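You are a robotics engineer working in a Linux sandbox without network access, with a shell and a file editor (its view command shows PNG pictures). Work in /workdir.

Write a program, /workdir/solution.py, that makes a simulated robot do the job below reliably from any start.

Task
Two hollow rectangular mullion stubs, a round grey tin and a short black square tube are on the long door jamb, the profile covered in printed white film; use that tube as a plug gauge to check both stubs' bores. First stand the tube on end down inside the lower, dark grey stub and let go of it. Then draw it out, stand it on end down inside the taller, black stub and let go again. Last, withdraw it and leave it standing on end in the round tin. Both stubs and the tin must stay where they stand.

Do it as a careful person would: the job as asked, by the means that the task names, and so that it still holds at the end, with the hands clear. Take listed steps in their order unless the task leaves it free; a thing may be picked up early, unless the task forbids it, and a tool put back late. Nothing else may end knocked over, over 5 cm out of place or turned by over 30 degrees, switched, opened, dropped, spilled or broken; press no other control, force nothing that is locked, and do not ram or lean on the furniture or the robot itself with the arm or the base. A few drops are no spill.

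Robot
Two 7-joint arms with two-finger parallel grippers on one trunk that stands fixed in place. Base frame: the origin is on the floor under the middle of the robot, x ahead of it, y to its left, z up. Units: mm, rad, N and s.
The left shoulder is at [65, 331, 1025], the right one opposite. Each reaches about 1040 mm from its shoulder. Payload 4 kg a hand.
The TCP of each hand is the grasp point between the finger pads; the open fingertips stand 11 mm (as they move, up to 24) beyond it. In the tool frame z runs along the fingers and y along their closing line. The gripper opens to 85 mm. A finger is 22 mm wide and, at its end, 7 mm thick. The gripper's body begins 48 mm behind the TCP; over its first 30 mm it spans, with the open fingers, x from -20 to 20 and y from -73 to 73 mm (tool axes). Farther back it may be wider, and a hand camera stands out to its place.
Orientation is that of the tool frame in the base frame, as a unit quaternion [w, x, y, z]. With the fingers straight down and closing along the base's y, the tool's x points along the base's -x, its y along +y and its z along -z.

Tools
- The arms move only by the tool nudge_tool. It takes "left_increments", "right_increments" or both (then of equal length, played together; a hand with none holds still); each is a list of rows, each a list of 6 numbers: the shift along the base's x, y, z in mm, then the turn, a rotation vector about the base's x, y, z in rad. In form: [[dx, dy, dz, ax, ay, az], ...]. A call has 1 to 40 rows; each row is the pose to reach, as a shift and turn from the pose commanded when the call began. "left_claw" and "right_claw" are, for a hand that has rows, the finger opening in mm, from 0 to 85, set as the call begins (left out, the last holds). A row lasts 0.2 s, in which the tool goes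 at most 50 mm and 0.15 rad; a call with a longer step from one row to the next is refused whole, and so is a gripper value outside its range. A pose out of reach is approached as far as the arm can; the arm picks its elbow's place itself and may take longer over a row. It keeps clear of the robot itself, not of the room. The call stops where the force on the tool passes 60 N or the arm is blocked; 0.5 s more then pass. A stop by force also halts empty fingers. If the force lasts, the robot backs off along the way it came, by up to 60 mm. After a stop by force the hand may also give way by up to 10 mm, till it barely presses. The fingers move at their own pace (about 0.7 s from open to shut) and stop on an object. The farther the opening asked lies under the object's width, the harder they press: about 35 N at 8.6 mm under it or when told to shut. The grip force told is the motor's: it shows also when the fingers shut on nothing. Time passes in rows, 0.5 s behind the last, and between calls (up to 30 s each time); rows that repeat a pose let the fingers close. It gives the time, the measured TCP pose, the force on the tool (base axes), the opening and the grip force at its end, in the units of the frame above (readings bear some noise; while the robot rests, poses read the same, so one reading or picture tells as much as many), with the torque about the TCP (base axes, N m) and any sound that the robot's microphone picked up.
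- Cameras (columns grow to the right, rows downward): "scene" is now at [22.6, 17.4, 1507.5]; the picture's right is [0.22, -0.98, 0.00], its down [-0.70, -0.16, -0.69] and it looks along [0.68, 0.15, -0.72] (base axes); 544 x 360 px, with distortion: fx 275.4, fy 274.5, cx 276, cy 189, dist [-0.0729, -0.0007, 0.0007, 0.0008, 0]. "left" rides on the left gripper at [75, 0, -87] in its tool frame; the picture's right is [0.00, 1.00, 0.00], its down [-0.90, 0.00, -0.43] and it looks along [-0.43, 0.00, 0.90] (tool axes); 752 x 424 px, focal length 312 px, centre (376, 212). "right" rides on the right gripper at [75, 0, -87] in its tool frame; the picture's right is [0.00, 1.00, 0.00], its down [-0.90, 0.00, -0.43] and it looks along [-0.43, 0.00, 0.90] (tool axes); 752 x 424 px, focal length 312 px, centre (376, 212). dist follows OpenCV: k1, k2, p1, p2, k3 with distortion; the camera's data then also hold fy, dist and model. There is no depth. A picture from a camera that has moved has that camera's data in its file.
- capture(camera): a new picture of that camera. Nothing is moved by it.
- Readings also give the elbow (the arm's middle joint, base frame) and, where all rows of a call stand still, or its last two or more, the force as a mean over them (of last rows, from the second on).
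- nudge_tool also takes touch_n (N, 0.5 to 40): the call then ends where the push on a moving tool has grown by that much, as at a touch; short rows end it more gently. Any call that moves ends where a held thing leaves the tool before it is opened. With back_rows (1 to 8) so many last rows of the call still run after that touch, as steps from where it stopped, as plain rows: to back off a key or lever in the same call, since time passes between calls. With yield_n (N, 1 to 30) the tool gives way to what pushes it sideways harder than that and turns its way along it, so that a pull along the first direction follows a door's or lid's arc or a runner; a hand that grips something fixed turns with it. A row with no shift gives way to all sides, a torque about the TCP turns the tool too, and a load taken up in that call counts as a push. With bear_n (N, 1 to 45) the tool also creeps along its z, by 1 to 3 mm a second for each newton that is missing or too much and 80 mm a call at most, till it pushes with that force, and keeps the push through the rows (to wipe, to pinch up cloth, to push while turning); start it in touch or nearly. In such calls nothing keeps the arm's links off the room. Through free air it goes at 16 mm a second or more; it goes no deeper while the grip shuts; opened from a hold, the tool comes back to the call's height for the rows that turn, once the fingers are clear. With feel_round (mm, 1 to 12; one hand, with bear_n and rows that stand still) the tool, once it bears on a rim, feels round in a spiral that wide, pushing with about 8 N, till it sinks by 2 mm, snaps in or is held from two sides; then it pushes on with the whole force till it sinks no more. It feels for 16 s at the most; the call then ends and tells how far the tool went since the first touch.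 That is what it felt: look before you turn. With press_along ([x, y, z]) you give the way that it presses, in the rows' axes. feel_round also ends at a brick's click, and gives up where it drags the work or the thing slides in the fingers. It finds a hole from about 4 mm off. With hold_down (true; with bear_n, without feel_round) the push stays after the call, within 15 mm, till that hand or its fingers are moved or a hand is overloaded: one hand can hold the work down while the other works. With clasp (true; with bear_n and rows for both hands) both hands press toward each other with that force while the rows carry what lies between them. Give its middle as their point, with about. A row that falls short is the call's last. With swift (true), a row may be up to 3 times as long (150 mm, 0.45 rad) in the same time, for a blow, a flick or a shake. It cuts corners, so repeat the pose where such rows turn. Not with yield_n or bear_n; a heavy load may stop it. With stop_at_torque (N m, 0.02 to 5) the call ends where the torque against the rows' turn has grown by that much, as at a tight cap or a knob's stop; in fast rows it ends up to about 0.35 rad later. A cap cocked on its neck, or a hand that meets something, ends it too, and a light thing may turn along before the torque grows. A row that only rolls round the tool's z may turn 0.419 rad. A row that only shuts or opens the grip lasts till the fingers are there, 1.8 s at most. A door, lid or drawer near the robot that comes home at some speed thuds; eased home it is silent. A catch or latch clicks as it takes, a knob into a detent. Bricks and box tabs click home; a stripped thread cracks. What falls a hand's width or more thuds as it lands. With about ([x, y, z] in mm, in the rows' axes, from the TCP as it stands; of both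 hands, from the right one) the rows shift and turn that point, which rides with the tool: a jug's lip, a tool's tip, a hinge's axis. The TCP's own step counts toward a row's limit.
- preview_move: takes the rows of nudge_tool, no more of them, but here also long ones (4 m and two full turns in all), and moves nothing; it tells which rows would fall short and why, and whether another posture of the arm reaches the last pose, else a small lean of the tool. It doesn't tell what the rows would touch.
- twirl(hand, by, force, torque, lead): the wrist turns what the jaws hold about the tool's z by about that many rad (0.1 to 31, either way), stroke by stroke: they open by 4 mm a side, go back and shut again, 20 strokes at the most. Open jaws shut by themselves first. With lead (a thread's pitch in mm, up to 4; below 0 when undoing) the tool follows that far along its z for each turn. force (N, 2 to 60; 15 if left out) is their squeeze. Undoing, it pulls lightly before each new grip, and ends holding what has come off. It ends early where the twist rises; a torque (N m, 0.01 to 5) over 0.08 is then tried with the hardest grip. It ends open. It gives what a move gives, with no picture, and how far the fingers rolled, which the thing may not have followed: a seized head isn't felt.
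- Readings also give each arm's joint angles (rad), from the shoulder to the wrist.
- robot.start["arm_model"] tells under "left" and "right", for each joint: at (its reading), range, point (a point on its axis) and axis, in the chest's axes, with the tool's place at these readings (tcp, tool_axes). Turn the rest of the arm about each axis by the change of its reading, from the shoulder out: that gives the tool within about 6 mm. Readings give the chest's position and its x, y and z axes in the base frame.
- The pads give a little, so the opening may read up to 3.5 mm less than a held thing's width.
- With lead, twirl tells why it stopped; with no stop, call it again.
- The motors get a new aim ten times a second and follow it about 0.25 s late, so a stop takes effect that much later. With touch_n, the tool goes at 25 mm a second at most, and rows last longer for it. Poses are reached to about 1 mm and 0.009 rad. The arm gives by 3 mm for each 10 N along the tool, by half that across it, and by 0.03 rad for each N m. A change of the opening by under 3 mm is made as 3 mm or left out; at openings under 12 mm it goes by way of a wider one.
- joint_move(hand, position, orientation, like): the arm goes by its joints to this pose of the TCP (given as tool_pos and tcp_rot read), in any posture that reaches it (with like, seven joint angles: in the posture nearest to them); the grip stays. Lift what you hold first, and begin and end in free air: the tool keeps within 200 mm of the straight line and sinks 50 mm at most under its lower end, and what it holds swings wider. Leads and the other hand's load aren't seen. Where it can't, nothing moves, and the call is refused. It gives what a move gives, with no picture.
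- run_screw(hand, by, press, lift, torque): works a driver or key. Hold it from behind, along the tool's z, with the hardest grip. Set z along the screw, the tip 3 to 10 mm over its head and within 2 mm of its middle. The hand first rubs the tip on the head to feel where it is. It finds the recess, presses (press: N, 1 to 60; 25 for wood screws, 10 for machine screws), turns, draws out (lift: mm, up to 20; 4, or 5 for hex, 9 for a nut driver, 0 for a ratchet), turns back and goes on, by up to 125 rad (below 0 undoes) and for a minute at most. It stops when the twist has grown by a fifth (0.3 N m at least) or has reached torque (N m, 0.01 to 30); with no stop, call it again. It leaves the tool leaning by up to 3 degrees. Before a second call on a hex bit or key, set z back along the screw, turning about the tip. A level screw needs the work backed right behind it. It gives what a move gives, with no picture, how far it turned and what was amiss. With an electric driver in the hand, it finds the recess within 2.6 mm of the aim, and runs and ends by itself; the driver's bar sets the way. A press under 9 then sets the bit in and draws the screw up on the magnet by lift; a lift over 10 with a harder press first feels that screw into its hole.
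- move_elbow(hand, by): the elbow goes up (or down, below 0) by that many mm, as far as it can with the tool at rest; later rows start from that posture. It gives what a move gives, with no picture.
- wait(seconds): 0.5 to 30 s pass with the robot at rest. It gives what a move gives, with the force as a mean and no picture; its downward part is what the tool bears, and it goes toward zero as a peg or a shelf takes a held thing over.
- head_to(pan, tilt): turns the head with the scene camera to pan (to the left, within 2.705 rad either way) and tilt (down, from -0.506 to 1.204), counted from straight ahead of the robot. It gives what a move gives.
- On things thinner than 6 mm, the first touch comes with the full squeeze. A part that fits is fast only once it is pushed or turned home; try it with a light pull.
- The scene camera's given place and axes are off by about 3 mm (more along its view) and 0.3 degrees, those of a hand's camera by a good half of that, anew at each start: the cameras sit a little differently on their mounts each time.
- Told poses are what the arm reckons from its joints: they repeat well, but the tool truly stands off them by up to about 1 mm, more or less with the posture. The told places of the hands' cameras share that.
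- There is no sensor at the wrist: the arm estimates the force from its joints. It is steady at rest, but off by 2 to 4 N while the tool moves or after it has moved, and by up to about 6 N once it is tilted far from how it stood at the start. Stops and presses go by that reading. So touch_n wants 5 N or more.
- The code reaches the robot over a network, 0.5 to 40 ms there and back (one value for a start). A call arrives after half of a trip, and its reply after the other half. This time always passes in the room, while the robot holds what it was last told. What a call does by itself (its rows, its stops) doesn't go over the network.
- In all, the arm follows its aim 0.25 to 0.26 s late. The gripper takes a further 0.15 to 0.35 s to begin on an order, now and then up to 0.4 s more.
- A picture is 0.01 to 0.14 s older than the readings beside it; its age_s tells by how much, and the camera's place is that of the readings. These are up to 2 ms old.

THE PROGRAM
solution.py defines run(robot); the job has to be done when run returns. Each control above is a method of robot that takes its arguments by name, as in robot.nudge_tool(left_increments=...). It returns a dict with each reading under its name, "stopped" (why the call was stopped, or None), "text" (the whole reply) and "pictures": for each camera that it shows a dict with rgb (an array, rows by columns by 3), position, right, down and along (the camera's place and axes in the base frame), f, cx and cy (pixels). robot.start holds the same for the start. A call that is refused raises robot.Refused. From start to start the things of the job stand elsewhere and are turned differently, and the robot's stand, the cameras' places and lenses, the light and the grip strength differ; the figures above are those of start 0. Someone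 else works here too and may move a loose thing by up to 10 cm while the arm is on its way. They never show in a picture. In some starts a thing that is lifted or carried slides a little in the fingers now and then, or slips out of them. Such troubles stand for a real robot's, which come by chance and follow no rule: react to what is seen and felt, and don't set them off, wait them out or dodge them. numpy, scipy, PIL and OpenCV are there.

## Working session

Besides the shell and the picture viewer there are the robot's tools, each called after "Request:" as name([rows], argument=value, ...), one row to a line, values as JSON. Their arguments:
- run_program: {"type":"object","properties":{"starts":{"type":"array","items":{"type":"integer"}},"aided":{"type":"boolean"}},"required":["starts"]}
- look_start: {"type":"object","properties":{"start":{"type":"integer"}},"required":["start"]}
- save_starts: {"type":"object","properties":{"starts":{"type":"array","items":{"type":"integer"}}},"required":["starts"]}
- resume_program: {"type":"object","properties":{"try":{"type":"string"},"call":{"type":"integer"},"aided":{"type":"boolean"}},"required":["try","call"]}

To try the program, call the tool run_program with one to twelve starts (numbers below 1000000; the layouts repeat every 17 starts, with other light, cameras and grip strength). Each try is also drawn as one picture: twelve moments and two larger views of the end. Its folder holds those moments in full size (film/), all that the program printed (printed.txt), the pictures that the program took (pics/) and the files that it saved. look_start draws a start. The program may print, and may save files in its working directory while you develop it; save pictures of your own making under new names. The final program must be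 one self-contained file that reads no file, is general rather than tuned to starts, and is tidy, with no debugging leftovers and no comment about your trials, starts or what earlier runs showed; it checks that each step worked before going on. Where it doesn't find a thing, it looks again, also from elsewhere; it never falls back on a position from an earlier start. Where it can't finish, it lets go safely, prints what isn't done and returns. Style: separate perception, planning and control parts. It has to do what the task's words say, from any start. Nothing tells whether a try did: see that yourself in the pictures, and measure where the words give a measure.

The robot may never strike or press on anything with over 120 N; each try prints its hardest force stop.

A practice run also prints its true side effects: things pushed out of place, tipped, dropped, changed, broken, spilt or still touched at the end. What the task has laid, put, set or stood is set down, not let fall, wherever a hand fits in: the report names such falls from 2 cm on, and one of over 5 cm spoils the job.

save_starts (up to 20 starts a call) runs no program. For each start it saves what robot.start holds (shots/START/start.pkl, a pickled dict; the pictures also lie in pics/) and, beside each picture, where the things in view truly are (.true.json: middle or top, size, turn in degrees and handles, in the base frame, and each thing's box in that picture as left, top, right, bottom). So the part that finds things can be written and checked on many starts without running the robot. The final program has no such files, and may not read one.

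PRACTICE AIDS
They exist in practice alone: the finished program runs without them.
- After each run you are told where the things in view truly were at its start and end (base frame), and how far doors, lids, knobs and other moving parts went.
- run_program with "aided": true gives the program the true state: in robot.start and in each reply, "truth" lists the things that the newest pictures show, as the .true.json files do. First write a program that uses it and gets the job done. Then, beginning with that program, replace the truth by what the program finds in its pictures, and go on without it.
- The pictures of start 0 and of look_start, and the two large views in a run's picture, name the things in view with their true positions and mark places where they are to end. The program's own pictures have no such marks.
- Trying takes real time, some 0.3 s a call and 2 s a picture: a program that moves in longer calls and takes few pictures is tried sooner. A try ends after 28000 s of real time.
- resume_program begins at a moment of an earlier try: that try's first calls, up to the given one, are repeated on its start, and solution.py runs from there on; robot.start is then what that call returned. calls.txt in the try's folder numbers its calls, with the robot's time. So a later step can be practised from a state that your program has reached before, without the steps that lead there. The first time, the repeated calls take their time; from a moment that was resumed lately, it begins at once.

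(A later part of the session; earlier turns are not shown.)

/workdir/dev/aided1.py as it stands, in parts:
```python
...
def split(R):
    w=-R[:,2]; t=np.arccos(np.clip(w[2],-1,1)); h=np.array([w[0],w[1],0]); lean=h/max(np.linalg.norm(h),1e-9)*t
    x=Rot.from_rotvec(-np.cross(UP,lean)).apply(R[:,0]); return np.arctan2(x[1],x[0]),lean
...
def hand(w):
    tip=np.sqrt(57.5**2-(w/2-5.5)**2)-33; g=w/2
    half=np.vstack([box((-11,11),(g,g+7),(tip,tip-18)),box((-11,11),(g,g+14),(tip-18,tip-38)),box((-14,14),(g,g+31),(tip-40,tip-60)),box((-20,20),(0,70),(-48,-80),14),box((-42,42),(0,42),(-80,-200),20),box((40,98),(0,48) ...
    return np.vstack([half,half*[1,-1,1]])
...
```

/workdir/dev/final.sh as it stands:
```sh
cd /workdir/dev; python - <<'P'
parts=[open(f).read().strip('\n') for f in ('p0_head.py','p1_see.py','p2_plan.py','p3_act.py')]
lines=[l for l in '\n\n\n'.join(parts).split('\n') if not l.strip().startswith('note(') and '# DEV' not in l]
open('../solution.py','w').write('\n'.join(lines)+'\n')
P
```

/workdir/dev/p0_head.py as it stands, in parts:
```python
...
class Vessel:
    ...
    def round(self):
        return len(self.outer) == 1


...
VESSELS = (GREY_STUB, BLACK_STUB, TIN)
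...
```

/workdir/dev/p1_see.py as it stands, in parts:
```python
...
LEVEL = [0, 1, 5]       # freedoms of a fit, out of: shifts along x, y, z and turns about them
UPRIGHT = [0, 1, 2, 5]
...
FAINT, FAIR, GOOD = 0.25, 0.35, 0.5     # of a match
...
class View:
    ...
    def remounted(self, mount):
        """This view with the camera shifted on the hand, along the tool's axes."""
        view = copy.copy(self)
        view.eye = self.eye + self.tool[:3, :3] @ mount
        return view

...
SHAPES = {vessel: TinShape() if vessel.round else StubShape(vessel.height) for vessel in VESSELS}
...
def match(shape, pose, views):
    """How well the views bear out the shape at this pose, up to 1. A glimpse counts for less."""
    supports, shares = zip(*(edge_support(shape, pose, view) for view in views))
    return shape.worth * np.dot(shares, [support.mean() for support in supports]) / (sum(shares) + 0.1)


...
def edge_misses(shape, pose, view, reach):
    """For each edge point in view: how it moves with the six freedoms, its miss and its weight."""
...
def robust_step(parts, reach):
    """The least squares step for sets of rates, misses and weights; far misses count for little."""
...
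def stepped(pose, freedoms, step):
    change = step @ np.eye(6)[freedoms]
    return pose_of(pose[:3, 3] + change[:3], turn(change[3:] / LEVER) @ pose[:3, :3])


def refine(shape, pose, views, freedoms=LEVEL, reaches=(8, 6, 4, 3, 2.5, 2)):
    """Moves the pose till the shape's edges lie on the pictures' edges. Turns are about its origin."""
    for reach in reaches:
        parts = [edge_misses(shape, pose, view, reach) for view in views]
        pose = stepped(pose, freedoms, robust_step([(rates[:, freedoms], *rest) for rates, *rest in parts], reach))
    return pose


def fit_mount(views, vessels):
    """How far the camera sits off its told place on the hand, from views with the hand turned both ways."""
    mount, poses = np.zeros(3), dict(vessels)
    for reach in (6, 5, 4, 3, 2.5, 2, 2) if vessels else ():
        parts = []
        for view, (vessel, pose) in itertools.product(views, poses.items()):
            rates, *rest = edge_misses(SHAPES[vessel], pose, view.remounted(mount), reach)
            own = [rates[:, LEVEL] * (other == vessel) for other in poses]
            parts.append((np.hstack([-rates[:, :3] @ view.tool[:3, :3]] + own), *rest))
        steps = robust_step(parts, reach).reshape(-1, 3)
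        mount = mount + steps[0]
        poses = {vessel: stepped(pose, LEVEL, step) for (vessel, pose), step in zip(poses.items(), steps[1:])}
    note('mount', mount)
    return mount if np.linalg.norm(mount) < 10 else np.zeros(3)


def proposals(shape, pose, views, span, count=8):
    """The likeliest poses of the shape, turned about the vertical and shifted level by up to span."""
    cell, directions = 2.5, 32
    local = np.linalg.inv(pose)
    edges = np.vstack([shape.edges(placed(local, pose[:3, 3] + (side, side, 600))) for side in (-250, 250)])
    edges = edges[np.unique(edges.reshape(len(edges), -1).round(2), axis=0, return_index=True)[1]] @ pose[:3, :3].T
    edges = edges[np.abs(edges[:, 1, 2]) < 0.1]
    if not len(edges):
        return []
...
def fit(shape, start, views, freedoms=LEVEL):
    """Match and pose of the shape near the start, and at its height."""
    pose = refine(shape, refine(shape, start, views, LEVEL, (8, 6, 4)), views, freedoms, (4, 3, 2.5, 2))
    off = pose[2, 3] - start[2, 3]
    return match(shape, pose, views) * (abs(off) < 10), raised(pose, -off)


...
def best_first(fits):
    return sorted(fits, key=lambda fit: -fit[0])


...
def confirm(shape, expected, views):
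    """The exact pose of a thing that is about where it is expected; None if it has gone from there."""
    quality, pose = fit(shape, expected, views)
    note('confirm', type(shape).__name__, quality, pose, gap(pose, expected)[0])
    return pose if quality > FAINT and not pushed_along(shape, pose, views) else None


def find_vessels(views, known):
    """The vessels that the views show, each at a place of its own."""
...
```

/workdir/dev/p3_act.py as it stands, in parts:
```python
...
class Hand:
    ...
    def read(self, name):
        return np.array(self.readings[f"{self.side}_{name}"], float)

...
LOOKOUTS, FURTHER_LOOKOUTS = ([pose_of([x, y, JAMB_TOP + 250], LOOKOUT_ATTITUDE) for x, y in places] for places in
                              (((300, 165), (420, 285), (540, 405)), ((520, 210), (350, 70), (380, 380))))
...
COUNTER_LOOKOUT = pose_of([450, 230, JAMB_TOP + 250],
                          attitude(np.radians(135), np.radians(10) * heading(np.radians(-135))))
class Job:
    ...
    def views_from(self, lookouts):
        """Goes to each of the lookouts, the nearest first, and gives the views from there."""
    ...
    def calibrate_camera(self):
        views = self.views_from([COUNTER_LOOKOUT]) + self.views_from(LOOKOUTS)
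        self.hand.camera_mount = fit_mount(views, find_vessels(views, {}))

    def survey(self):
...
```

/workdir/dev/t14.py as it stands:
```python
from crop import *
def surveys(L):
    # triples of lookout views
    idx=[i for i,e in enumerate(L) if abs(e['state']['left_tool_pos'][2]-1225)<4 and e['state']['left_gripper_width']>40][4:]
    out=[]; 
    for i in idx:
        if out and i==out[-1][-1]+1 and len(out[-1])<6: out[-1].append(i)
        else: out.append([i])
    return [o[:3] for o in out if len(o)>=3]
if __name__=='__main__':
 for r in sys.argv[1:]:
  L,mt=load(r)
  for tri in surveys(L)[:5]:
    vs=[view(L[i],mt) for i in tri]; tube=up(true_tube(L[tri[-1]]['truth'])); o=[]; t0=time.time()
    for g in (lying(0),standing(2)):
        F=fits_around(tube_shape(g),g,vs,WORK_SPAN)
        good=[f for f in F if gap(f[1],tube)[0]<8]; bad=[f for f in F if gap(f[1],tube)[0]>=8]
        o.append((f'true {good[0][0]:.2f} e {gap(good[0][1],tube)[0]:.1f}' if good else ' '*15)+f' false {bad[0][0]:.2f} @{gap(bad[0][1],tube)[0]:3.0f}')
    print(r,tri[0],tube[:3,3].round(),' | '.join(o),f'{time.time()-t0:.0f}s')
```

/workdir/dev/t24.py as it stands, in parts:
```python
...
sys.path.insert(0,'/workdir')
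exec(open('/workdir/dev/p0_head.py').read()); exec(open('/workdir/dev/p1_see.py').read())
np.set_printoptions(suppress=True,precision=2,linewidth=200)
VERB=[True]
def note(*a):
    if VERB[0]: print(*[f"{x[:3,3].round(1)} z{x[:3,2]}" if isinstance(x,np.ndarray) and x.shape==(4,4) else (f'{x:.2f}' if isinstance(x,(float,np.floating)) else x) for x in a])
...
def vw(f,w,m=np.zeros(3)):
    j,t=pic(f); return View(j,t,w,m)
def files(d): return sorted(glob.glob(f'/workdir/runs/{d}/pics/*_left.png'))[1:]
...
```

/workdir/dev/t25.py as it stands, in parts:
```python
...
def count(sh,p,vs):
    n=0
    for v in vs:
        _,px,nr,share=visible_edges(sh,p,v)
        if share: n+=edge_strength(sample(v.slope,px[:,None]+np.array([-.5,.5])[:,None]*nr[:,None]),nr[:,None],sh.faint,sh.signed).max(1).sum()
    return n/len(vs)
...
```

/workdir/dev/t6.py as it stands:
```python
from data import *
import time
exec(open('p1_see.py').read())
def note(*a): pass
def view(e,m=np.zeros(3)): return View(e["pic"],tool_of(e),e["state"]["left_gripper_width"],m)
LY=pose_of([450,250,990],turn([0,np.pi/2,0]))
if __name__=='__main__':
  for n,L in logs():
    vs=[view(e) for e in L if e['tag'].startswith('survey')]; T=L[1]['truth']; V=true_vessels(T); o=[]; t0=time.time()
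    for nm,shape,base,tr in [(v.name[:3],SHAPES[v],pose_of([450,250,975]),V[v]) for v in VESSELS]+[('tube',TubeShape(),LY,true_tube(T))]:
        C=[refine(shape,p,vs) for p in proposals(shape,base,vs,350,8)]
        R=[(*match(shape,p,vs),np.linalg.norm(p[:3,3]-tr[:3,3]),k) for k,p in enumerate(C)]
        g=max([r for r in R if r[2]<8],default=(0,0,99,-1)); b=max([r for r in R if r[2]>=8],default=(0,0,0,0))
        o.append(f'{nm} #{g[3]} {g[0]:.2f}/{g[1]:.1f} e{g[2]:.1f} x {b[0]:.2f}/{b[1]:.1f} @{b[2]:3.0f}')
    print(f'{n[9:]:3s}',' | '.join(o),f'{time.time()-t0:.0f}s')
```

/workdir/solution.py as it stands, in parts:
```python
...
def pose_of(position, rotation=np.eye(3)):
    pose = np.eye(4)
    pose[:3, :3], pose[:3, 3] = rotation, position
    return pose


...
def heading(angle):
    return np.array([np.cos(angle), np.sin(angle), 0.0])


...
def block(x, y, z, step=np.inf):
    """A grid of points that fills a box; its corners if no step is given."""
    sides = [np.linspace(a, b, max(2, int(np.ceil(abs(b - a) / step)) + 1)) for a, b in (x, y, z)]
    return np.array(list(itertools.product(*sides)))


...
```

View /workdir/tmp/s.png

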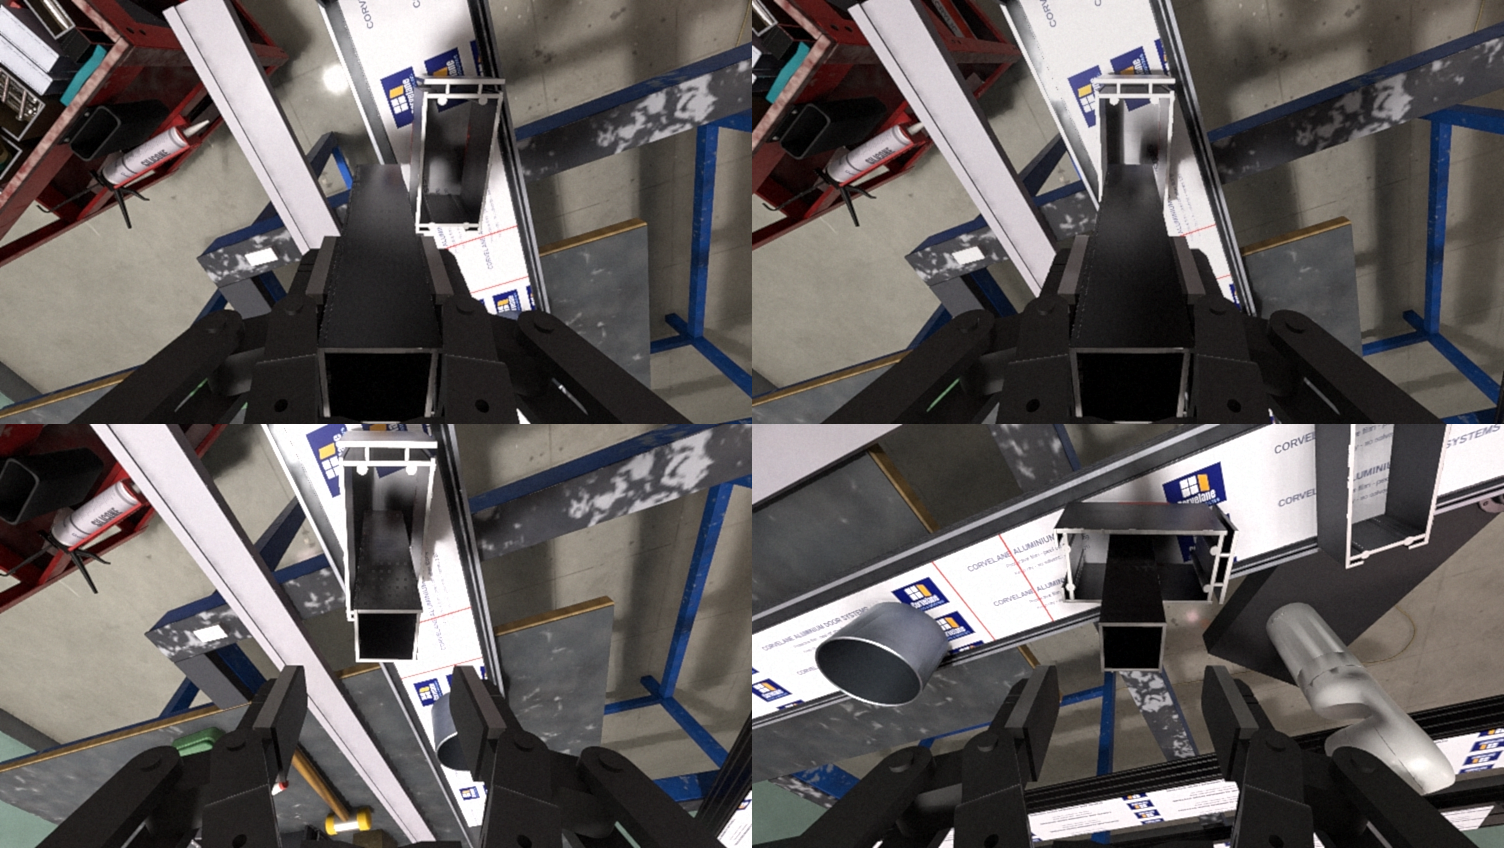

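```bash
cd /workdir/dev; cat > t28.py <<'E'
from t24 import *
VERB[0]=False
TRUE={0:(252,112,364,230,546,387),1:(252,112,337,184,546,399),2:(287,147,358,226,582,424),3:(322,112,429,207,650,439),4:(252,41,365,129,553,382),5:(287,76,371,150,581,377),6:(287,76,386,180,615,403),7:(322,112,378,190,605,428),8:(322,112,446,226,620,421),9:(322,182,456,340,646,464),10:(322,112,422,205,641,460),11:(322,112,456,244,614,417),12:(252,41,336,133,558,381),13:(322,112,417,195,586,412),14:(322,112,421,215,623,451),15:(287,147,356,236,595,480),16:(252,41,376,137,579,390)}
def truth(d): return dict(zip(VESSELS,np.reshape(TRUE[int(d.split('start')[1])%17],(3,2))))
if __name__=='__main__':
  for d in sorted(glob.glob('/workdir/runs/01[23]_*')):
    d=os.path.basename(d); F=files(d); T=truth(d)
    v=[vw(f,85) for f in F[:4]]; V=find_vessels(v,{}); m=fit_mount(v,V)
    pickle_=None
    S=[vw(f,85,m) for f in F[4:7]]; W={k:fit(SHAPES[k],p,S,UPRIGHT)[1] for k,p in V.items()}
    print(d[-4:],len(V),m,'err',[ (W[k][:2,3]-T[k]).round(1).tolist() for k in VESSELS if k in W],'counter',[round(float(match(SHAPES[k],p,[v[0].remounted(m)])),2) for k,p in W.items()])
E
time python t28.py
```

```text
1028 2 [-2.82  1.03  0.16] err [[-1.5, -0.3], [1.6, -0.5]] counter [0.56, 0.47]
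1029 3 [-0.19  0.13 -0.38] err [[1.2, -0.4], [1.2, -0.1], [0.0, 1.6]] counter [0.6, 0.56, 0.58]
1030 3 [-0.51  0.55  1.08] err [[1.0, -1.8], [-1.2, -0.3], [-1.6, 0.3]] counter [0.57, 0.5, 0.55]
1031 2 [ 0.21  1.76 -2.07] err [[1.2, 1.7], [0.8, 0.9]] counter [0.6, 0.6]
1032 3 [-2.13  0.91  1.74] err [[1.1, -0.7], [1.3, 0.6], [3.6, 0.3]] counter [0.52, 0.56, 0.58]
1033 3 [ 1.35 -0.1  -0.96] err [[1.5, -1.4], [-0.8, -1.0], [2.1, 0.4]] counter [0.61, 0.54, 0.56]
1034 3 [-0.6   0.91 -2.19] err [[-0.2, -1.3], [-0.1, -1.2], [1.5, 0.8]] counter [0.61, 0.51, 0.6]
1035 3 [-0.17  1.98 -2.73] err [[1.6, -2.3], [1.2, -2.1], [1.5, 1.8]] counter [0.66, 0.5, 0.53]
1036 3 [ 0.41 -0.56 -5.06] err [[2.0, -0.8], [-0.1, -0.2], [-0.8, -0.0]] counter [0.62, 0.59, 0.51]
1037 3 [ 0.5   1.68 -0.43] err [[0.6, -0.7], [-1.1, 0.2], [0.5, -2.2]] counter [0.53, 0.58, 0.57]
1038 3 [-1.08  1.33  0.43] err [[0.0, -0.8], [-1.0, -0.5], [1.3, -0.2]] counter [0.5, 0.59, 0.55]
1039 2 [ 2.23  1.48 -3.35] err [[-1.6, 1.3], [1.7, 0.3]] counter [0.6, 0.5]
1040 2 [-1.89  1.66  1.73] err [[-0.8, -0.3], [0.7, 1.2]] counter [0.65, 0.58]
1041 3 [-2.01  1.05 -4.79] err [[1.2, -2.3], [-0.2, -2.4], [2.1, 1.4]] counter [0.5, 0.53, 0.63]
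1042 2 [-2.76  1.97  2.85] err [[1.2, 0.7], [2.3, -0.3]] counter [0.53, 0.66]
1043 3 [-1.57  0.09 -0.52] err [[-0.2, 0.3], [-0.2, -0.7], [-0.3, 2.0]] counter [0.59, 0.54, 0.57]
1044 3 [-1.94 -0.65 -0.19] err [[0.9, -2.0], [0.6, -1.5], [1.1, -0.6]] counter [0.57, 0.62, 0.56]
1045 3 [-0.42 -1.4   0.62] err [[3.6, -4.9], [1.6, -3.6], [5.2, -3.4]] counter [0.32, -0.06, 0.39]
1046 3 [-1.21  0.31  0.93] err [[2.1, -1.0], [2.0, -0.8], [-0.5, -0.1]] counter [0.61, 0.6, 0.62]
1047 3 [ 0.22  0.47 -1.29] err [[0.9, -1.1], [-2.2, -0.1], [1.8, -0.3]] counter [0.64, 0.52, 0.55]
1048 3 [-0.62 -1.72 -0.39] err [[1.6, -1.9], [0.8, 0.1], [-2.6, -2.4]] counter [0.64, 0.55, 0.54]
real	1m12.866s
user	1m10.653s
sys	0m3.851s
```

```bash
cd /workdir/dev; cp p1_see.py p1_v2.py; cp p3_act.py p3_v2.py; cp ../solution.py sol_013.py; python - <<'E'
s=open('p1_see.py').read()
a=s.index('def fit_mount('); b=s.index('def proposals')
s=s[:a]+'''def refine_mount(mount, views, vessels):
    """Fits the camera's shift on the hand and the vessels' poses together; gives match and shift."""
    poses = {vessel: refine(SHAPES[vessel], pose, [view.remounted(mount) for view in views])
             for vessel, pose in vessels.items()}
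    for reach in (6, 5, 4, 3, 2.5, 2, 2):
        parts = []
        for view, (vessel, pose) in itertools.product(views, poses.items()):
            rates, *rest = edge_misses(SHAPES[vessel], pose, view.remounted(mount), reach)
            own = [rates[:, LEVEL] * (other == vessel) for other in poses]
            parts.append((np.hstack([-rates[:, :3] @ view.tool[:3, :3]] + own), *rest))
        steps = robust_step(parts, reach).reshape(-1, 3)
        mount = mount + steps[0]
        poses = {vessel: stepped(pose, LEVEL, step) for (vessel, pose), step in zip(poses.items(), steps[1:])}
    views = [view.remounted(mount) for view in views]
    return np.mean([match(SHAPES[vessel], pose, views) for vessel, pose in poses.items()]), mount


def fit_mount(views, vessels):
    """How far the camera sits off its told place on the hand, from views with the hand turned both ways."""
    if not vessels:
        return np.zeros(3)
    guesses = block((-5, 5), (-5, 5), (0, 0), step=2.5)[::4]
    mount = best_first(refine_mount(guess, views, vessels) for guess in guesses)[0][1]
    note('mount', mount)
    return mount if np.linalg.norm(mount) < 12 else np.zeros(3)


'''+s[b:]
s=s.replace("guesses = block((-5, 5), (-5, 5), (0, 0), step=2.5)[::4]","guesses = [np.array([x, y, 0.0]) for x, y in itertools.product((-4, 0, 4), repeat=2)]")
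old='''    quality, pose = fit(shape, expected, views)
    note('confirm\''''
new='''    quality, pose = fit(shape, expected, views)
    if quality < FAIR:      # from close by, a few millimetres are more than a fit reaches
        nearby = [fit(shape, pose_of(5 * heading(sixth * np.pi / 3)) @ expected, views) for sixth in range(6)]
        quality, pose = best_first([(quality, pose)] + [found for found in nearby if found[0] > GOOD])[0]
    note('confirm\''''
assert s.count(old)==1; s=s.replace(old,new)
open('p1_see.py','w').write(s)
s=open('p3_act.py').read()
old='''        views = self.views_from([COUNTER_LOOKOUT]) + self.views_from(LOOKOUTS)
        self.hand.camera_mount = fit_mount(views, find_vessels(views, {}))
'''
new='''        counter_views, views = self.views_from([COUNTER_LOOKOUT]), self.views_from(LOOKOUTS)
        self.hand.camera_mount = fit_mount(counter_views + views, find_vessels(views, {}))
'''
assert s.count(old)==1; open('p3_act.py','w').write(s.replace(old,new))
E
cat > t29.py <<'E'
from t28 import *
import time
for d in sorted(sum((glob.glob(f'/workdir/runs/{r}_*') for r in sys.argv[1:]),[])):
    d=os.path.basename(d); F=files(d); T=truth(d)
    v=[vw(f,85) for f in F[:4]]; V=find_vessels(v[1:],{}); t0=time.process_time(); m=fit_mount(v,V); t1=time.process_time()-t0
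    S=[vw(f,85,m) for f in F[4:7]]; W={k:fit(SHAPES[k],p,S,UPRIGHT)[1] for k,p in V.items()}
    print(d[9:],len(V),m.round(1),'err',[round(float(np.linalg.norm(W[k][:2,3]-T[k])),1) for k in VESSELS if k in W],'counter',round(min(float(match(SHAPES[k],p,[v[0].remounted(m)])) for k,p in W.items()),2),f'{t1:.1f}s')
E
(python t29.py 008 009 010 011 > ../tmp/a.txt 2>&1 &  python t29.py 012 013 > ../tmp/b.txt 2>&1; wait); cat ../tmp/a.txt ../tmp/b.txt
```

```text
15 3 [ 0.7  1.1 -5. ] err [1.8, 1.6, 2.9] counter 0.48 0.8s
20 3 [ 2.7 -0.5 -1.3] err [1.2, 1.9, 3.3] counter 0.5 0.8s
41 3 [-2.2 -0.6  3.2] err [2.9, 2.5, 2.7] counter 0.53 0.8s
46 3 [ 1.3 -0.  -2.6] err [2.6, 2.6, 4.2] counter 0.57 0.7s
50 3 [ 0.7  3.9 -7.3] err [2.0, 2.3, 2.4] counter 0.56 0.7s
55 3 [-0.6  0.2 -2. ] err [1.1, 2.2, 2.1] counter 0.5 0.7s
1020 3 [-2.  -1.3  0.3] err [0.4, 1.7, 3.4] counter 0.53 0.8s
1021 3 [ 0.9 -0.1 -3.3] err [1.1, 1.3, 2.0] counter 0.53 0.7s
1022 3 [-0.6 -0.2 -3.7] err [0.5, 2.5, 1.9] counter 0.51 0.8s
1023 3 [ 0.3  1.1 -1.6] err [1.0, 1.9, 0.8] counter 0.5 0.8s
1024 3 [-0.1 -1.5 -0.8] err [2.0, 1.7, 2.1] counter 0.35 0.7s
1025 3 [-1.1 -1.6 -2.1] err [1.2, 0.9, 1.1] counter 0.51 0.8s
1026 3 [ 1.3  0.2 -1.2] err [1.5, 2.0, 2.2] counter 0.55 0.8s
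1027 3 [ 1.2 -0.  -1.4] err [1.9, 1.6, 0.6] counter 0.56 0.7s
62 3 [ 1.9  0.5 -1.6] err [1.5, 1.1, 0.8] counter 0.46 0.8s
63 3 [ 0.4  0.4 -1.6] err [0.9, 1.0, 2.2] counter 0.54 0.7s
64 3 [-1.7  0.2  0.5] err [2.2, 0.7, 1.9] counter 0.5 0.8s
66 3 [ 0.9  2.  -6.6] err [2.1, 1.8, 3.3] counter 0.47 0.8s
68 3 [-2.7  1.8  0.1] err [0.8, 1.5, 2.7] counter 0.51 0.9s
70 3 [-1.6  0.7  2.3] err [1.7, 2.1, 2.3] counter 0.51 0.8s
76 3 [0.7 0.9 1.6] err [2.2, 0.6, 2.4] counter 0.55 0.7s
77 3 [-0.2  1.9  0.3] err [1.4, 1.8, 1.8] counter 0.57 0.8s
78 3 [ 0.6 -0.2 -1.4] err [2.1, 1.5, 1.7] counter 0.55 0.7s
80 3 [-1.5  0.2 -0.6] err [1.6, 0.4, 2.9] counter 0.52 0.7s
82 3 [ 1.3  0.5 -4.9] err [0.8, 0.7, 2.0] counter 0.46 0.7s
84 3 [ 0.3  2.1 -4.9] err [1.4, 1.5, 2.4] counter 0.53 0.7s
1028 3 [-2.9  1.1  0.3] err [1.4, 1.7, 1.7] counter 0.47 0.8s
1029 3 [-0.2  0.1 -0.3] err [1.3, 1.1, 1.7] counter 0.55 0.8s
1030 3 [-0.6  0.5  1.3] err [2.0, 1.2, 1.4] counter 0.49 0.8s
1031 3 [ 0.3  1.8 -2. ] err [1.3, 2.0, 1.1] counter 0.58 0.8s
1032 3 [-2.1  0.9  1.8] err [1.3, 1.4, 3.5] counter 0.52 0.7s
1033 3 [ 1.3 -0.1 -1. ] err [2.1, 1.3, 2.2] counter 0.54 0.8s
1034 3 [-0.6  0.9 -2.2] err [1.3, 1.2, 1.8] counter 0.51 0.7s
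1035 3 [-0.2  2.  -2.7] err [2.8, 2.5, 2.4] counter 0.49 0.8s
1036 3 [ 0.4 -0.5 -5. ] err [2.1, 0.2, 0.9] counter 0.51 0.7s
1037 3 [ 0.5  1.7 -0.4] err [0.9, 1.1, 2.2] counter 0.52 0.7s
1038 3 [-1.1  1.3  0.4] err [0.8, 1.1, 1.3] counter 0.5 0.7s
1039 3 [ 2.2  1.4 -3.2] err [1.1, 2.0, 1.8] counter 0.51 0.8s
1040 3 [-1.9  1.7  1.8] err [1.0, 0.8, 1.3] counter 0.56 0.8s
1041 3 [-2.   1.  -4.9] err [2.6, 2.3, 2.6] counter 0.49 0.8s
1042 3 [-2.7  2.   2.7] err [0.7, 1.3, 2.4] counter 0.53 0.8s
1043 3 [-1.6  0.1 -0.5] err [0.4, 0.7, 2.0] counter 0.54 0.8s
1044 3 [-2.  -0.6 -0.2] err [2.2, 1.6, 1.3] counter 0.56 0.8s
1045 3 [-4.9 -1.1 -0.1] err [2.0, 2.0, 1.9] counter 0.54 0.8s
1046 3 [-1.2  0.3  0.9] err [2.3, 2.1, 1.1] counter 0.56 0.8s
1047 3 [ 0.2  0.5 -1.3] err [1.4, 2.2, 1.9] counter 0.52 0.8s
1048 3 [-0.6 -1.7 -0.4] err [2.5, 0.8, 3.7] counter 0.54 0.7s
```

```bash
cd /workdir/dev; python t19.py $(ls ../runs | grep -E '^0(10|11)_start' | sed -E 's/^0*([0-9]+)_start/\1_/') | grep -v margin | tr '\n' ' '; sh final.sh; cd ..; python -m py_compile solution.py; awk 'length>120' solution.py; grep -c -E 'note\(|DEV' solution.py; md5sum solution.py
```

```text
('StubShape', 'along') 24 1.0 ('StubShape', 'moved') 72 0.99 ('StubShape', 'true') 24 1.0 ('TinShape', 'moved') 39 0.97 ('TinShape', 'true') 13 1.0 ('TubeShape', 'along') 25 0.92 ('TubeShape', 'moved') 75 0.97 ('TubeShape', 'true') 25 1.0 ('TubeTopShape', 'moved') 93 0.98 ('TubeTopShape', 'true') 31 0.94 0
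16cacd3f96710fe564b34c966dfe7e75  solution.py
```

Request:
run_program(starts=[1049,1050,1051,1052,1053,1054,1055,1056,1057,1062])

```text
start 1049: the program ran to its end; ended at 166 s after 92 calls; force stops 0; side effects: none; picture: runs/014_start1049/film.png
truly, at the start (base frame, mm): square tube offcut middle [473.0, 237.0, 990.0], turned 44.0 degrees; short mullion stub bore top [252.0, 41.0, 975.0], turned -44.0 degrees; black mullion stub bore top [336.0, 132.0, 975.0], turned 42.0 degrees; scrap tin top [559.0, 380.0, 979.0], turned -112.0 degrees; scrap tin middle [559.0, 380.0, 1005.0], turned -112.0 degrees; black mullion stub middle [339.0, 135.0, 1007.0], turned 42.0 degrees; short mullion stub middle [255.0, 38.0, 997.0], turned -44.0 degrees; white wedge middle [594.0, 28.0, 935.0], turned -45.0 degrees; jamb end channel middle [160.0, -55.0, 959.0], slid to 7.0 (shut 0.0, open 20.0); black head profile middle [260.0, 723.0, 952.0], turned -45.0 degrees; door jamb profile middle [718.0, 506.0, 952.0], turned -45.0 degrees; teal tapping block middle [499.0, -264.0, 813.0], turned -25.0 degrees; rear jamb screw middle [742.0, 530.0, 964.0], turned -45.0 degrees; short black offcut middle [464.0, -274.0, 812.0], turned 61.0 degrees; sponge middle [841.0, 50.0, 946.0]
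truly, at the end (base frame, mm): square tube offcut middle [561.0, 381.0, 1054.0], turned 135.0 degrees; short mullion stub bore top [252.0, 41.0, 975.0], turned -44.0 degrees; black mullion stub bore top [336.0, 132.0, 975.0], turned 42.0 degrees; scrap tin top [559.0, 380.0, 979.0], turned -112.0 degrees; scrap tin middle [559.0, 380.0, 1005.0], turned -112.0 degrees; short mullion stub middle [255.0, 38.0, 997.0], turned -44.0 degrees; jamb end channel middle [160.0, -55.0, 959.0], slid to 7.0 (shut 0.0, open 20.0); black head profile middle [260.0, 723.0, 952.0], turned -45.0 degrees; black mullion stub middle [339.0, 135.0, 1007.0], turned 42.0 degrees; driver bit middle [431.0, -314.0, 810.0], turned 49.0 degrees; short black offcut middle [464.0, -274.0, 812.0], turned 61.0 degrees; driver bit middle [439.0, -321.0, 810.0], turned 49.0 degrees; small bit box middle [435.0, -318.0, 807.0], turned -41.0 degrees; tall white offcut middle [480.0, -324.0, 815.0], turned -26.0 degrees; teal tapping block middle [499.0, -264.0, 813.0], turned -25.0 degrees; long grey offcut middle [372.0, -407.0, 805.0], turned -35.0 degrees
truly, parts that move: jamb end channel slides from 0 (shut) to 20 (open) mm: 7 at the start, 7 to 7 on the way, 7 at the end
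Both bores are checked and the tube stands in the tin.

start 1050: the program ran to its end; ended at 228 s after 117 calls; force stops 0; side effects: none; picture: runs/014_start1050/film.png
truly, at the start (base frame, mm): square tube offcut middle [533.0, 321.0, 990.0], turned -152.0 degrees; short mullion stub bore top [322.0, 112.0, 975.0], turned -44.0 degrees; black mullion stub bore top [417.0, 195.0, 975.0], turned -153.0 degrees; scrap tin top [586.0, 412.0, 979.0], turned 54.0 degrees; short mullion stub middle [325.0, 109.0, 997.0], turned -44.0 degrees; black mullion stub middle [414.0, 193.0, 1007.0], turned -153.0 degrees; jamb end channel middle [231.0, 16.0, 959.0], slid to 7.0 (shut 0.0, open 20.0); white wedge middle [665.0, 99.0, 935.0], turned -45.0 degrees; scrap tin middle [586.0, 412.0, 1005.0], turned 54.0 degrees; black head profile middle [330.0, 794.0, 952.0], turned -45.0 degrees; short black offcut middle [535.0, -203.0, 812.0], turned 61.0 degrees; teal tapping block middle [569.0, -193.0, 813.0], turned -25.0 degrees
truly, at the end (base frame, mm): square tube offcut middle [588.0, 411.0, 1054.0], turned 45.0 degrees; short mullion stub bore top [322.0, 112.0, 975.0], turned -44.0 degrees; black mullion stub bore top [417.0, 195.0, 975.0], turned -153.0 degrees; scrap tin top [586.0, 412.0, 979.0], turned 54.0 degrees; scrap tin middle [586.0, 412.0, 1005.0], turned 54.0 degrees; black mullion stub middle [414.0, 193.0, 1007.0], turned -153.0 degrees; jamb end channel middle [231.0, 16.0, 959.0], slid to 7.0 (shut 0.0, open 20.0); short mullion stub middle [325.0, 109.0, 997.0], turned -44.0 degrees; black head profile middle [330.0, 794.0, 952.0], turned -45.0 degrees; long grey offcut middle [443.0, -336.0, 805.0], turned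 -35.0 degrees; driver bit middle [502.0, -243.0, 810.0], turned 49.0 degrees; driver bit middle [510.0, -250.0, 810.0], turned 49.0 degrees
truly, parts that move: jamb end channel slides from 0 (shut) to 20 (open) mm: 7 at the start, 7 to 7 on the way, 7 at the end
Both bores are checked and the tube stands in the tin.

start 1051: the program ran to its end; ended at 215 s after 117 calls; force stops 0; side effects: none; picture: runs/014_start1051/film.png
truly, at the start (base frame, mm): square tube offcut middle [506.0, 332.0, 990.0], turned -43.0 degrees; short mullion stub bore top [322.0, 112.0, 975.0], turned -44.0 degrees; black mullion stub bore top [421.0, 215.0, 975.0], turned -45.0 degrees; scrap tin top [624.0, 451.0, 979.0], turned -127.0 degrees; short mullion stub middle [325.0, 109.0, 997.0], turned -44.0 degrees; black mullion stub middle [424.0, 212.0, 1007.0], turned -45.0 degrees; jamb end channel middle [231.0, 16.0, 959.0], slid to 7.0 (shut 0.0, open 20.0); white wedge middle [665.0, 99.0, 935.0], turned -45.0 degrees; scrap tin middle [624.0, 451.0, 1005.0], turned -127.0 degrees; black head profile middle [331.0, 794.0, 952.0], turned -45.0 degrees; short black offcut middle [535.0, -203.0, 812.0], turned 61.0 degrees; teal tapping block middle [569.0, -193.0, 813.0], turned -25.0 degrees
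truly, at the end (base frame, mm): square tube offcut middle [624.0, 448.0, 1054.0], turned 45.0 degrees; short mullion stub bore top [322.0, 112.0, 975.0], turned -44.0 degrees; black mullion stub bore top [421.0, 215.0, 975.0], turned -45.0 degrees; scrap tin top [624.0, 451.0, 979.0], turned -127.0 degrees; black mullion stub middle [424.0, 212.0, 1007.0], turned -45.0 degrees; jamb end channel middle [231.0, 16.0, 959.0], slid to 7.0 (shut 0.0, open 20.0); scrap tin middle [624.0, 451.0, 1005.0], turned -127.0 degrees; short mullion stub middle [325.0, 109.0, 997.0], turned -44.0 degrees; black head profile middle [331.0, 794.0, 952.0], turned -45.0 degrees; long grey offcut middle [443.0, -336.0, 805.0], turned -35.0 degrees; driver bit middle [502.0, -243.0, 810.0], turned 49.0 degrees; driver bit middle [510.0, -250.0, 810.0], turned 49.0 degrees
truly, parts that move: jamb end channel slides from 0 (shut) to 20 (open) mm: 7 at the start, 7 to 7 on the way, 7 at the end
Both bores are checked and the tube stands in the tin.

start 1052: the program ran to its end; ended at 173 s after 91 calls; force stops 0; side effects: none; picture: runs/014_start1052/film.png
truly, at the start (base frame, mm): square tube offcut middle [508.0, 336.0, 990.0], turned 90.0 degrees; short mullion stub bore top [287.0, 147.0, 975.0], turned -44.0 degrees; black mullion stub bore top [356.0, 236.0, 975.0], turned -56.0 degrees; scrap tin top [595.0, 480.0, 979.0], turned 97.0 degrees; short mullion stub middle [290.0, 144.0, 997.0], turned -44.0 degrees; black mullion stub middle [359.0, 233.0, 1007.0], turned -56.0 degrees; white wedge middle [629.0, 134.0, 935.0], turned -45.0 degrees; jamb end channel middle [196.0, 51.0, 959.0], slid to 7.0 (shut 0.0, open 20.0); scrap tin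 middle [595.0, 480.0, 1005.0], turned 97.0 degrees; short black offcut middle [500.0, -168.0, 812.0], turned 61.0 degrees; teal tapping block middle [534.0, -158.0, 813.0], turned -25.0 degrees; driver bit middle [466.0, -208.0, 810.0], turned 49.0 degrees; tall white offcut middle [516.0, -218.0, 815.0], turned -26.0 degrees; driver bit middle [474.0, -215.0, 810.0], turned 49.0 degrees; small bit box middle [471.0, -212.0, 807.0], turned -41.0 degrees; tall white offcut middle [547.0, -226.0, 815.0], turned -26.0 degrees
truly, at the end (base frame, mm): square tube offcut middle [596.0, 479.0, 1054.0], turned -135.0 degrees; short mullion stub bore top [287.0, 147.0, 975.0], turned -44.0 degrees; black mullion stub bore top [356.0, 236.0, 975.0], turned -56.0 degrees; scrap tin top [595.0, 480.0, 979.0], turned 97.0 degrees; black mullion stub middle [359.0, 233.0, 1007.0], turned -56.0 degrees; scrap tin middle [595.0, 480.0, 1005.0], turned 97.0 degrees; short mullion stub middle [290.0, 144.0, 997.0], turned -44.0 degrees; jamb end channel middle [196.0, 51.0, 959.0], slid to 7.0 (shut 0.0, open 20.0); long grey offcut middle [407.0, -301.0, 805.0], turned -35.0 degrees; driver bit middle [466.0, -208.0, 810.0], turned 49.0 degrees; driver bit middle [474.0, -215.0, 810.0], turned 49.0 degrees; long thin white offcut middle [414.0, -349.0, 802.0], turned -30.0 degrees; steel air screwdriver middle [472.0, -374.0, 834.0], turned -27.0 degrees; steel air screwdriver trigger middle [496.0, -334.0, 820.0], slid to -0.0 (shut 0.0, open 6.0); small bit box middle [471.0, -212.0, 807.0], turned -41.0 degrees; black head profile middle [295.0, 829.0, 952.0], turned -45.0 degrees
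truly, parts that move: jamb end channel slides from 0 (shut) to 20 (open) mm: 7 at the start, 7 to 7 on the way, 7 at the end; steel air screwdriver trigger slides from 0 (shut) to 6 (open) mm: -0 at the start, -0 to -0 on the way, -0 at the end
Both bores are checked and the tube stands in the tin.

start 1053: the program ran to its end; ended at 226 s after 116 calls; force stops 0; side effects: none; picture: runs/014_start1053/film.png
truly, at the start (base frame, mm): square tube offcut middle [441.0, 284.0, 990.0], turned -28.0 degrees; short mullion stub bore top [252.0, 41.0, 975.0], turned -44.0 degrees; black mullion stub bore top [376.0, 137.0, 975.0], turned -150.0 degrees; scrap tin top [579.0, 390.0, 979.0], turned -131.0 degrees; black mullion stub middle [373.0, 135.0, 1007.0], turned -150.0 degrees; short mullion stub middle [255.0, 38.0, 997.0], turned -44.0 degrees; jamb end channel middle [160.0, -55.0, 959.0], slid to 7.0 (shut 0.0, open 20.0); white wedge middle [594.0, 28.0, 935.0], turned -45.0 degrees; scrap tin middle [579.0, 390.0, 1005.0], turned -131.0 degrees; black head profile middle [260.0, 723.0, 952.0], turned -45.0 degrees
truly, at the end (base frame, mm): square tube offcut middle [581.0, 389.0, 1054.0], turned 135.0 degrees; short mullion stub bore top [252.0, 41.0, 975.0], turned -44.0 degrees; black mullion stub bore top [376.0, 137.0, 975.0], turned -150.0 degrees; scrap tin top [579.0, 390.0, 979.0], turned -131.0 degrees; short mullion stub middle [255.0, 38.0, 997.0], turned -44.0 degrees; jamb end channel middle [160.0, -55.0, 959.0], slid to 7.0 (shut 0.0, open 20.0); black head profile middle [260.0, 723.0, 952.0], turned -45.0 degrees; scrap tin middle [579.0, 390.0, 1005.0], turned -131.0 degrees; black mullion stub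 middle [373.0, 135.0, 1007.0], turned -150.0 degrees; driver bit middle [431.0, -314.0, 810.0], turned 49.0 degrees; short black offcut middle [464.0, -274.0, 812.0], turned 61.0 degrees; driver bit middle [439.0, -321.0, 810.0], turned 49.0 degrees; small bit box middle [435.0, -318.0, 807.0], turned -41.0 degrees; tall white offcut middle [480.0, -324.0, 815.0], turned -26.0 degrees; teal tapping block middle [499.0, -264.0, 813.0], turned -25.0 degrees; long grey offcut middle [372.0, -407.0, 805.0], turned -35.0 degrees
truly, parts that move: jamb end channel slides from 0 (shut) to 20 (open) mm: 7 at the start, 7 to 7 on the way, 7 at the end
Both bores are checked and the tube stands in the tin.

start 1054: the program ran to its end; ended at 169 s after 92 calls; force stops 0; side effects: none; picture: runs/014_start1054/film.png
truly, at the start (base frame, mm): square tube offcut middle [443.0, 326.0, 990.0], turned 40.0 degrees; short mullion stub bore top [252.0, 112.0, 975.0], turned -44.0 degrees; black mullion stub bore top [365.0, 230.0, 975.0], turned 167.0 degrees; scrap tin top [547.0, 387.0, 979.0], turned 136.0 degrees; short mullion stub middle [255.0, 109.0, 997.0], turned -44.0 degrees; black mullion stub middle [361.0, 231.0, 1007.0], turned 167.0 degrees; scrap tin middle [547.0, 387.0, 1005.0], turned 136.0 degrees; jamb end channel middle [160.0, 16.0, 959.0], slid to 7.0 (shut 0.0, open 20.0); white wedge middle [594.0, 99.0, 935.0], turned -45.0 degrees; front jamb screw middle [636.0, 495.0, 964.0], turned -45.0 degrees
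truly, at the end (base frame, mm): square tube offcut middle [547.0, 385.0, 1054.0], turned -180.0 degrees; short mullion stub bore top [252.0, 112.0, 975.0], turned -44.0 degrees; black mullion stub bore top [365.0, 230.0, 975.0], turned 167.0 degrees; scrap tin top [547.0, 387.0, 979.0], turned 136.0 degrees; black mullion stub middle [361.0, 231.0, 1007.0], turned 167.0 degrees; scrap tin middle [547.0, 387.0, 1005.0], turned 136.0 degrees; jamb end channel middle [160.0, 16.0, 959.0], slid to 7.0 (shut 0.0, open 20.0); black head profile middle [260.0, 794.0, 952.0], turned -45.0 degrees; short mullion stub middle [255.0, 109.0, 997.0], turned -44.0 degrees; driver bit middle [431.0, -243.0, 810.0], turned 49.0 degrees; driver bit middle [439.0, -250.0, 810.0], turned 49.0 degrees; long grey offcut middle [372.0, -336.0, 805.0], turned -35.0 degrees; small bit box middle [435.0, -247.0, 807.0], turned -41.0 degrees; short black offcut middle [464.0, -203.0, 812.0], turned 61.0 degrees; tall white offcut middle [480.0, -253.0, 815.0], turned -26.0 degrees; steel air screwdriver middle [436.0, -410.0, 834.0], turned -27.0 degrees
truly, parts that move: jamb end channel slides from 0 (shut) to 20 (open) mm: 7 at the start, 7 to 7 on the way, 7 at the end; steel air screwdriver trigger slides from 0 (shut) to 6 (open) mm: -0 at the start, -0 to -0 on the way, -0 at the end; steel air screwdriver direction switch slides from 0 (shut) to 12 (open) mm: 0 at the start, 0 to 0 on the way, 0 at the end
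Both bores are checked and the tube stands in the tin.

start 1055: the program ran to its end; ended at 175 s after 92 calls; force stops 0; side effects: none; picture: runs/014_start1055/film.png
truly, at the start (base frame, mm): square tube offcut middle [439.0, 313.0, 990.0], turned -169.0 degrees; short mullion stub bore top [252.0, 112.0, 975.0], turned -44.0 degrees; scrap tin top [546.0, 399.0, 979.0], turned 60.0 degrees; black mullion stub middle [336.0, 180.0, 1007.0], turned -100.0 degrees; short mullion stub middle [255.0, 109.0, 997.0], turned -44.0 degrees; white wedge middle [594.0, 99.0, 935.0], turned -45.0 degrees; scrap tin middle [546.0, 399.0, 1005.0], turned 60.0 degrees; jamb end channel middle [160.0, 16.0, 959.0], slid to 7.0 (shut 0.0, open 20.0); front jamb screw middle [636.0, 495.0, 964.0], turned -45.0 degrees; black head profile middle [260.0, 794.0, 952.0], turned -45.0 degrees; teal tapping block middle [499.0, -193.0, 813.0], turned -25.0 degrees; short black offcut middle [464.0, -203.0, 812.0], turned 61.0 degrees; tall white offcut middle [481.0, -253.0, 815.0], turned -26.0 degrees; driver bit middle [431.0, -243.0, 810.0], turned 49.0 degrees; driver bit middle [439.0, -250.0, 810.0], turned 49.0 degrees; tall white offcut middle [511.0, -261.0, 815.0], turned -26.0 degrees
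truly, at the end (base frame, mm): square tube offcut middle [548.0, 399.0, 1054.0], turned 90.0 degrees; short mullion stub bore top [252.0, 112.0, 975.0], turned -44.0 degrees; black mullion stub bore top [336.0, 184.0, 975.0], turned -100.0 degrees; scrap tin top [546.0, 399.0, 979.0], turned 60.0 degrees; scrap tin middle [546.0, 399.0, 1005.0], turned 60.0 degrees; black mullion stub middle [336.0, 180.0, 1007.0], turned -100.0 degrees; jamb end channel middle [160.0, 16.0, 959.0], slid to 7.0 (shut 0.0, open 20.0); black head profile middle [260.0, 794.0, 952.0], turned -45.0 degrees; short mullion stub middle [255.0, 109.0, 997.0], turned -44.0 degrees; driver bit middle [431.0, -243.0, 810.0], turned 49.0 degrees; driver bit middle [439.0, -250.0, 810.0], turned 49.0 degrees; long grey offcut middle [372.0, -336.0, 805.0], turned -35.0 degrees; small bit box middle [435.0, -247.0, 807.0], turned -41.0 degrees; short black offcut middle [464.0, -203.0, 812.0], turned 61.0 degrees; tall white offcut middle [481.0, -253.0, 815.0], turned -26.0 degrees; steel air screwdriver middle [437.0, -410.0, 834.0], turned -27.0 degrees
truly, parts that move: jamb end channel slides from 0 (shut) to 20 (open) mm: 7 at the start, 7 to 7 on the way, 7 at the end; steel air screwdriver trigger slides from 0 (shut) to 6 (open) mm: -0 at the start, -0 to -0 on the way, -0 at the end; steel air screwdriver direction switch slides from 0 (shut) to 12 (open) mm: 0 at the start, 0 to 0 on the way, 0 at the end
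Both bores are checked and the tube stands in the tin.

start 1056: the program ran to its end; ended at 176 s after 91 calls; force stops 0; side effects: none; picture: runs/014_start1056/film.png
truly, at the start (base frame, mm): square tube offcut middle [509.0, 368.0, 990.0], turned 45.0 degrees; short mullion stub bore top [287.0, 147.0, 975.0], turned -44.0 degrees; black mullion stub bore top [358.0, 226.0, 975.0], turned 117.0 degrees; scrap tin top [582.0, 424.0, 979.0], turned -51.0 degrees; short mullion stub middle [290.0, 144.0, 997.0], turned -44.0 degrees; black mullion stub middle [356.0, 230.0, 1007.0], turned 117.0 degrees; jamb end channel middle [196.0, 51.0, 959.0], slid to 7.0 (shut 0.0, open 20.0); white wedge middle [629.0, 134.0, 935.0], turned -45.0 degrees; scrap tin middle [582.0, 424.0, 1005.0], turned -51.0 degrees; short black offcut middle [500.0, -168.0, 812.0], turned 61.0 degrees; teal tapping block middle [534.0, -158.0, 813.0], turned -25.0 degrees
truly, at the end (base frame, mm): square tube offcut middle [582.0, 423.0, 1054.0], turned -135.0 degrees; short mullion stub bore top [287.0, 147.0, 975.0], turned -44.0 degrees; black mullion stub bore top [358.0, 226.0, 975.0], turned 117.0 degrees; scrap tin top [582.0, 424.0, 979.0], turned -50.0 degrees; black mullion stub middle [356.0, 230.0, 1007.0], turned 117.0 degrees; scrap tin middle [582.0, 424.0, 1005.0], turned -50.0 degrees; short mullion stub middle [290.0, 144.0, 997.0], turned -44.0 degrees; jamb end channel middle [196.0, 51.0, 959.0], slid to 7.0 (shut 0.0, open 20.0); long grey offcut middle [407.0, -301.0, 805.0], turned -35.0 degrees; driver bit middle [466.0, -208.0, 810.0], turned 49.0 degrees; driver bit middle [474.0, -215.0, 810.0], turned 49.0 degrees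; long thin white offcut middle [414.0, -349.0, 802.0], turned -30.0 degrees; steel air screwdriver middle [472.0, -374.0, 834.0], turned -27.0 degrees; steel air screwdriver trigger middle [496.0, -334.0, 820.0], slid to -0.0 (shut 0.0, open 6.0); small bit box middle [471.0, -212.0, 807.0], turned -41.0 degrees; black head profile middle [295.0, 829.0, 952.0], turned -45.0 degrees
truly, parts that move: jamb end channel slides from 0 (shut) to 20 (open) mm: 7 at the start, 7 to 7 on the way, 7 at the end; steel air screwdriver trigger slides from 0 (shut) to 6 (open) mm: -0 at the start, -0 to -0 on the way, -0 at the end; steel air screwdriver direction switch slides from 0 (shut) to 12 (open) mm: 0 at the start, 0 to 0 on the way, 0 at the end
Both bores are checked and the tube stands in the tin.

start 1057: the program ran to its end; ended at 216 s after 116 calls; force stops 0; side effects: none; picture: runs/014_start1057/film.png
truly, at the start (base frame, mm): square tube offcut middle [544.0, 322.0, 990.0], turned -92.0 degrees; short mullion stub bore top [322.0, 112.0, 975.0], turned -44.0 degrees; black mullion stub bore top [429.0, 207.0, 975.0], turned -123.0 degrees; scrap tin top [650.0, 439.0, 979.0], turned -45.0 degrees; short mullion stub middle [325.0, 109.0, 997.0], turned -44.0 degrees; black mullion stub middle [427.0, 204.0, 1007.0], turned -123.0 degrees; jamb end channel middle [231.0, 16.0, 959.0], slid to 7.0 (shut 0.0, open 20.0); white wedge middle [665.0, 99.0, 935.0], turned -45.0 degrees; scrap tin middle [650.0, 439.0, 1005.0], turned -45.0 degrees; black head profile middle [330.0, 794.0, 952.0], turned -45.0 degrees
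truly, at the end (base frame, mm): square tube offcut middle [648.0, 438.0, 1054.0], turned 45.0 degrees; short mullion stub bore top [322.0, 112.0, 975.0], turned -44.0 degrees; black mullion stub bore top [429.0, 207.0, 975.0], turned -123.0 degrees; scrap tin top [650.0, 439.0, 979.0], turned -45.0 degrees; black mullion stub middle [427.0, 204.0, 1007.0], turned -123.0 degrees; jamb end channel middle [231.0, 16.0, 959.0], slid to 7.0 (shut 0.0, open 20.0); short mullion stub middle [325.0, 109.0, 997.0], turned -44.0 degrees; black head profile middle [330.0, 794.0, 952.0], turned -45.0 degrees; scrap tin middle [650.0, 439.0, 1005.0], turned -45.0 degrees; long grey offcut middle [443.0, -336.0, 805.0], turned -35.0 degrees; driver bit middle [502.0, -243.0, 810.0], turned 49.0 degrees; driver bit middle [510.0, -250.0, 810.0], turned 49.0 degrees
truly, parts that move: jamb end channel slides from 0 (shut) to 20 (open) mm: 7 at the start, 7 to 7 on the way, 7 at the end
Both bores are checked and the tube stands in the tin.

start 1062: the program ran to its end; ended at 183 s after 91 calls; force stops 0; side effects: none; picture: runs/014_start1062/film.png
truly, at the start (base frame, mm): square tube offcut middle [544.0, 332.0, 990.0], turned 45.0 degrees; short mullion stub bore top [322.0, 112.0, 975.0], turned -44.0 degrees; scrap tin top [620.0, 421.0, 979.0], turned -78.0 degrees; short mullion stub middle [325.0, 109.0, 997.0], turned -44.0 degrees; black mullion stub middle [443.0, 225.0, 1007.0], turned -156.0 degrees; jamb end channel middle [231.0, 16.0, 959.0], slid to 7.0 (shut 0.0, open 20.0); scrap tin middle [620.0, 421.0, 1005.0], turned -78.0 degrees; white wedge middle [665.0, 99.0, 935.0], turned -45.0 degrees
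truly, at the end (base frame, mm): square tube offcut middle [620.0, 421.0, 1054.0], turned -135.0 degrees; short mullion stub bore top [322.0, 112.0, 975.0], turned -44.0 degrees; black mullion stub bore top [446.0, 226.0, 975.0], turned -156.0 degrees; scrap tin top [620.0, 421.0, 979.0], turned -78.0 degrees; black mullion stub middle [443.0, 225.0, 1007.0], turned -156.0 degrees; jamb end channel middle [231.0, 16.0, 959.0], slid to 7.0 (shut 0.0, open 20.0); scrap tin middle [620.0, 421.0, 1005.0], turned -78.0 degrees; short mullion stub middle [325.0, 109.0, 997.0], turned -44.0 degrees; black head profile middle [331.0, 794.0, 952.0], turned -45.0 degrees; long grey offcut middle [443.0, -336.0, 805.0], turned -35.0 degrees; driver bit middle [502.0, -243.0, 810.0], turned 49.0 degrees; driver bit middle [510.0, -250.0, 810.0], turned 49.0 degrees
truly, parts that move: jamb end channel slides from 0 (shut) to 20 (open) mm: 7 at the start, 7 to 7 on the way, 7 at the end
Both bores are checked and the tube stands in the tin.
```

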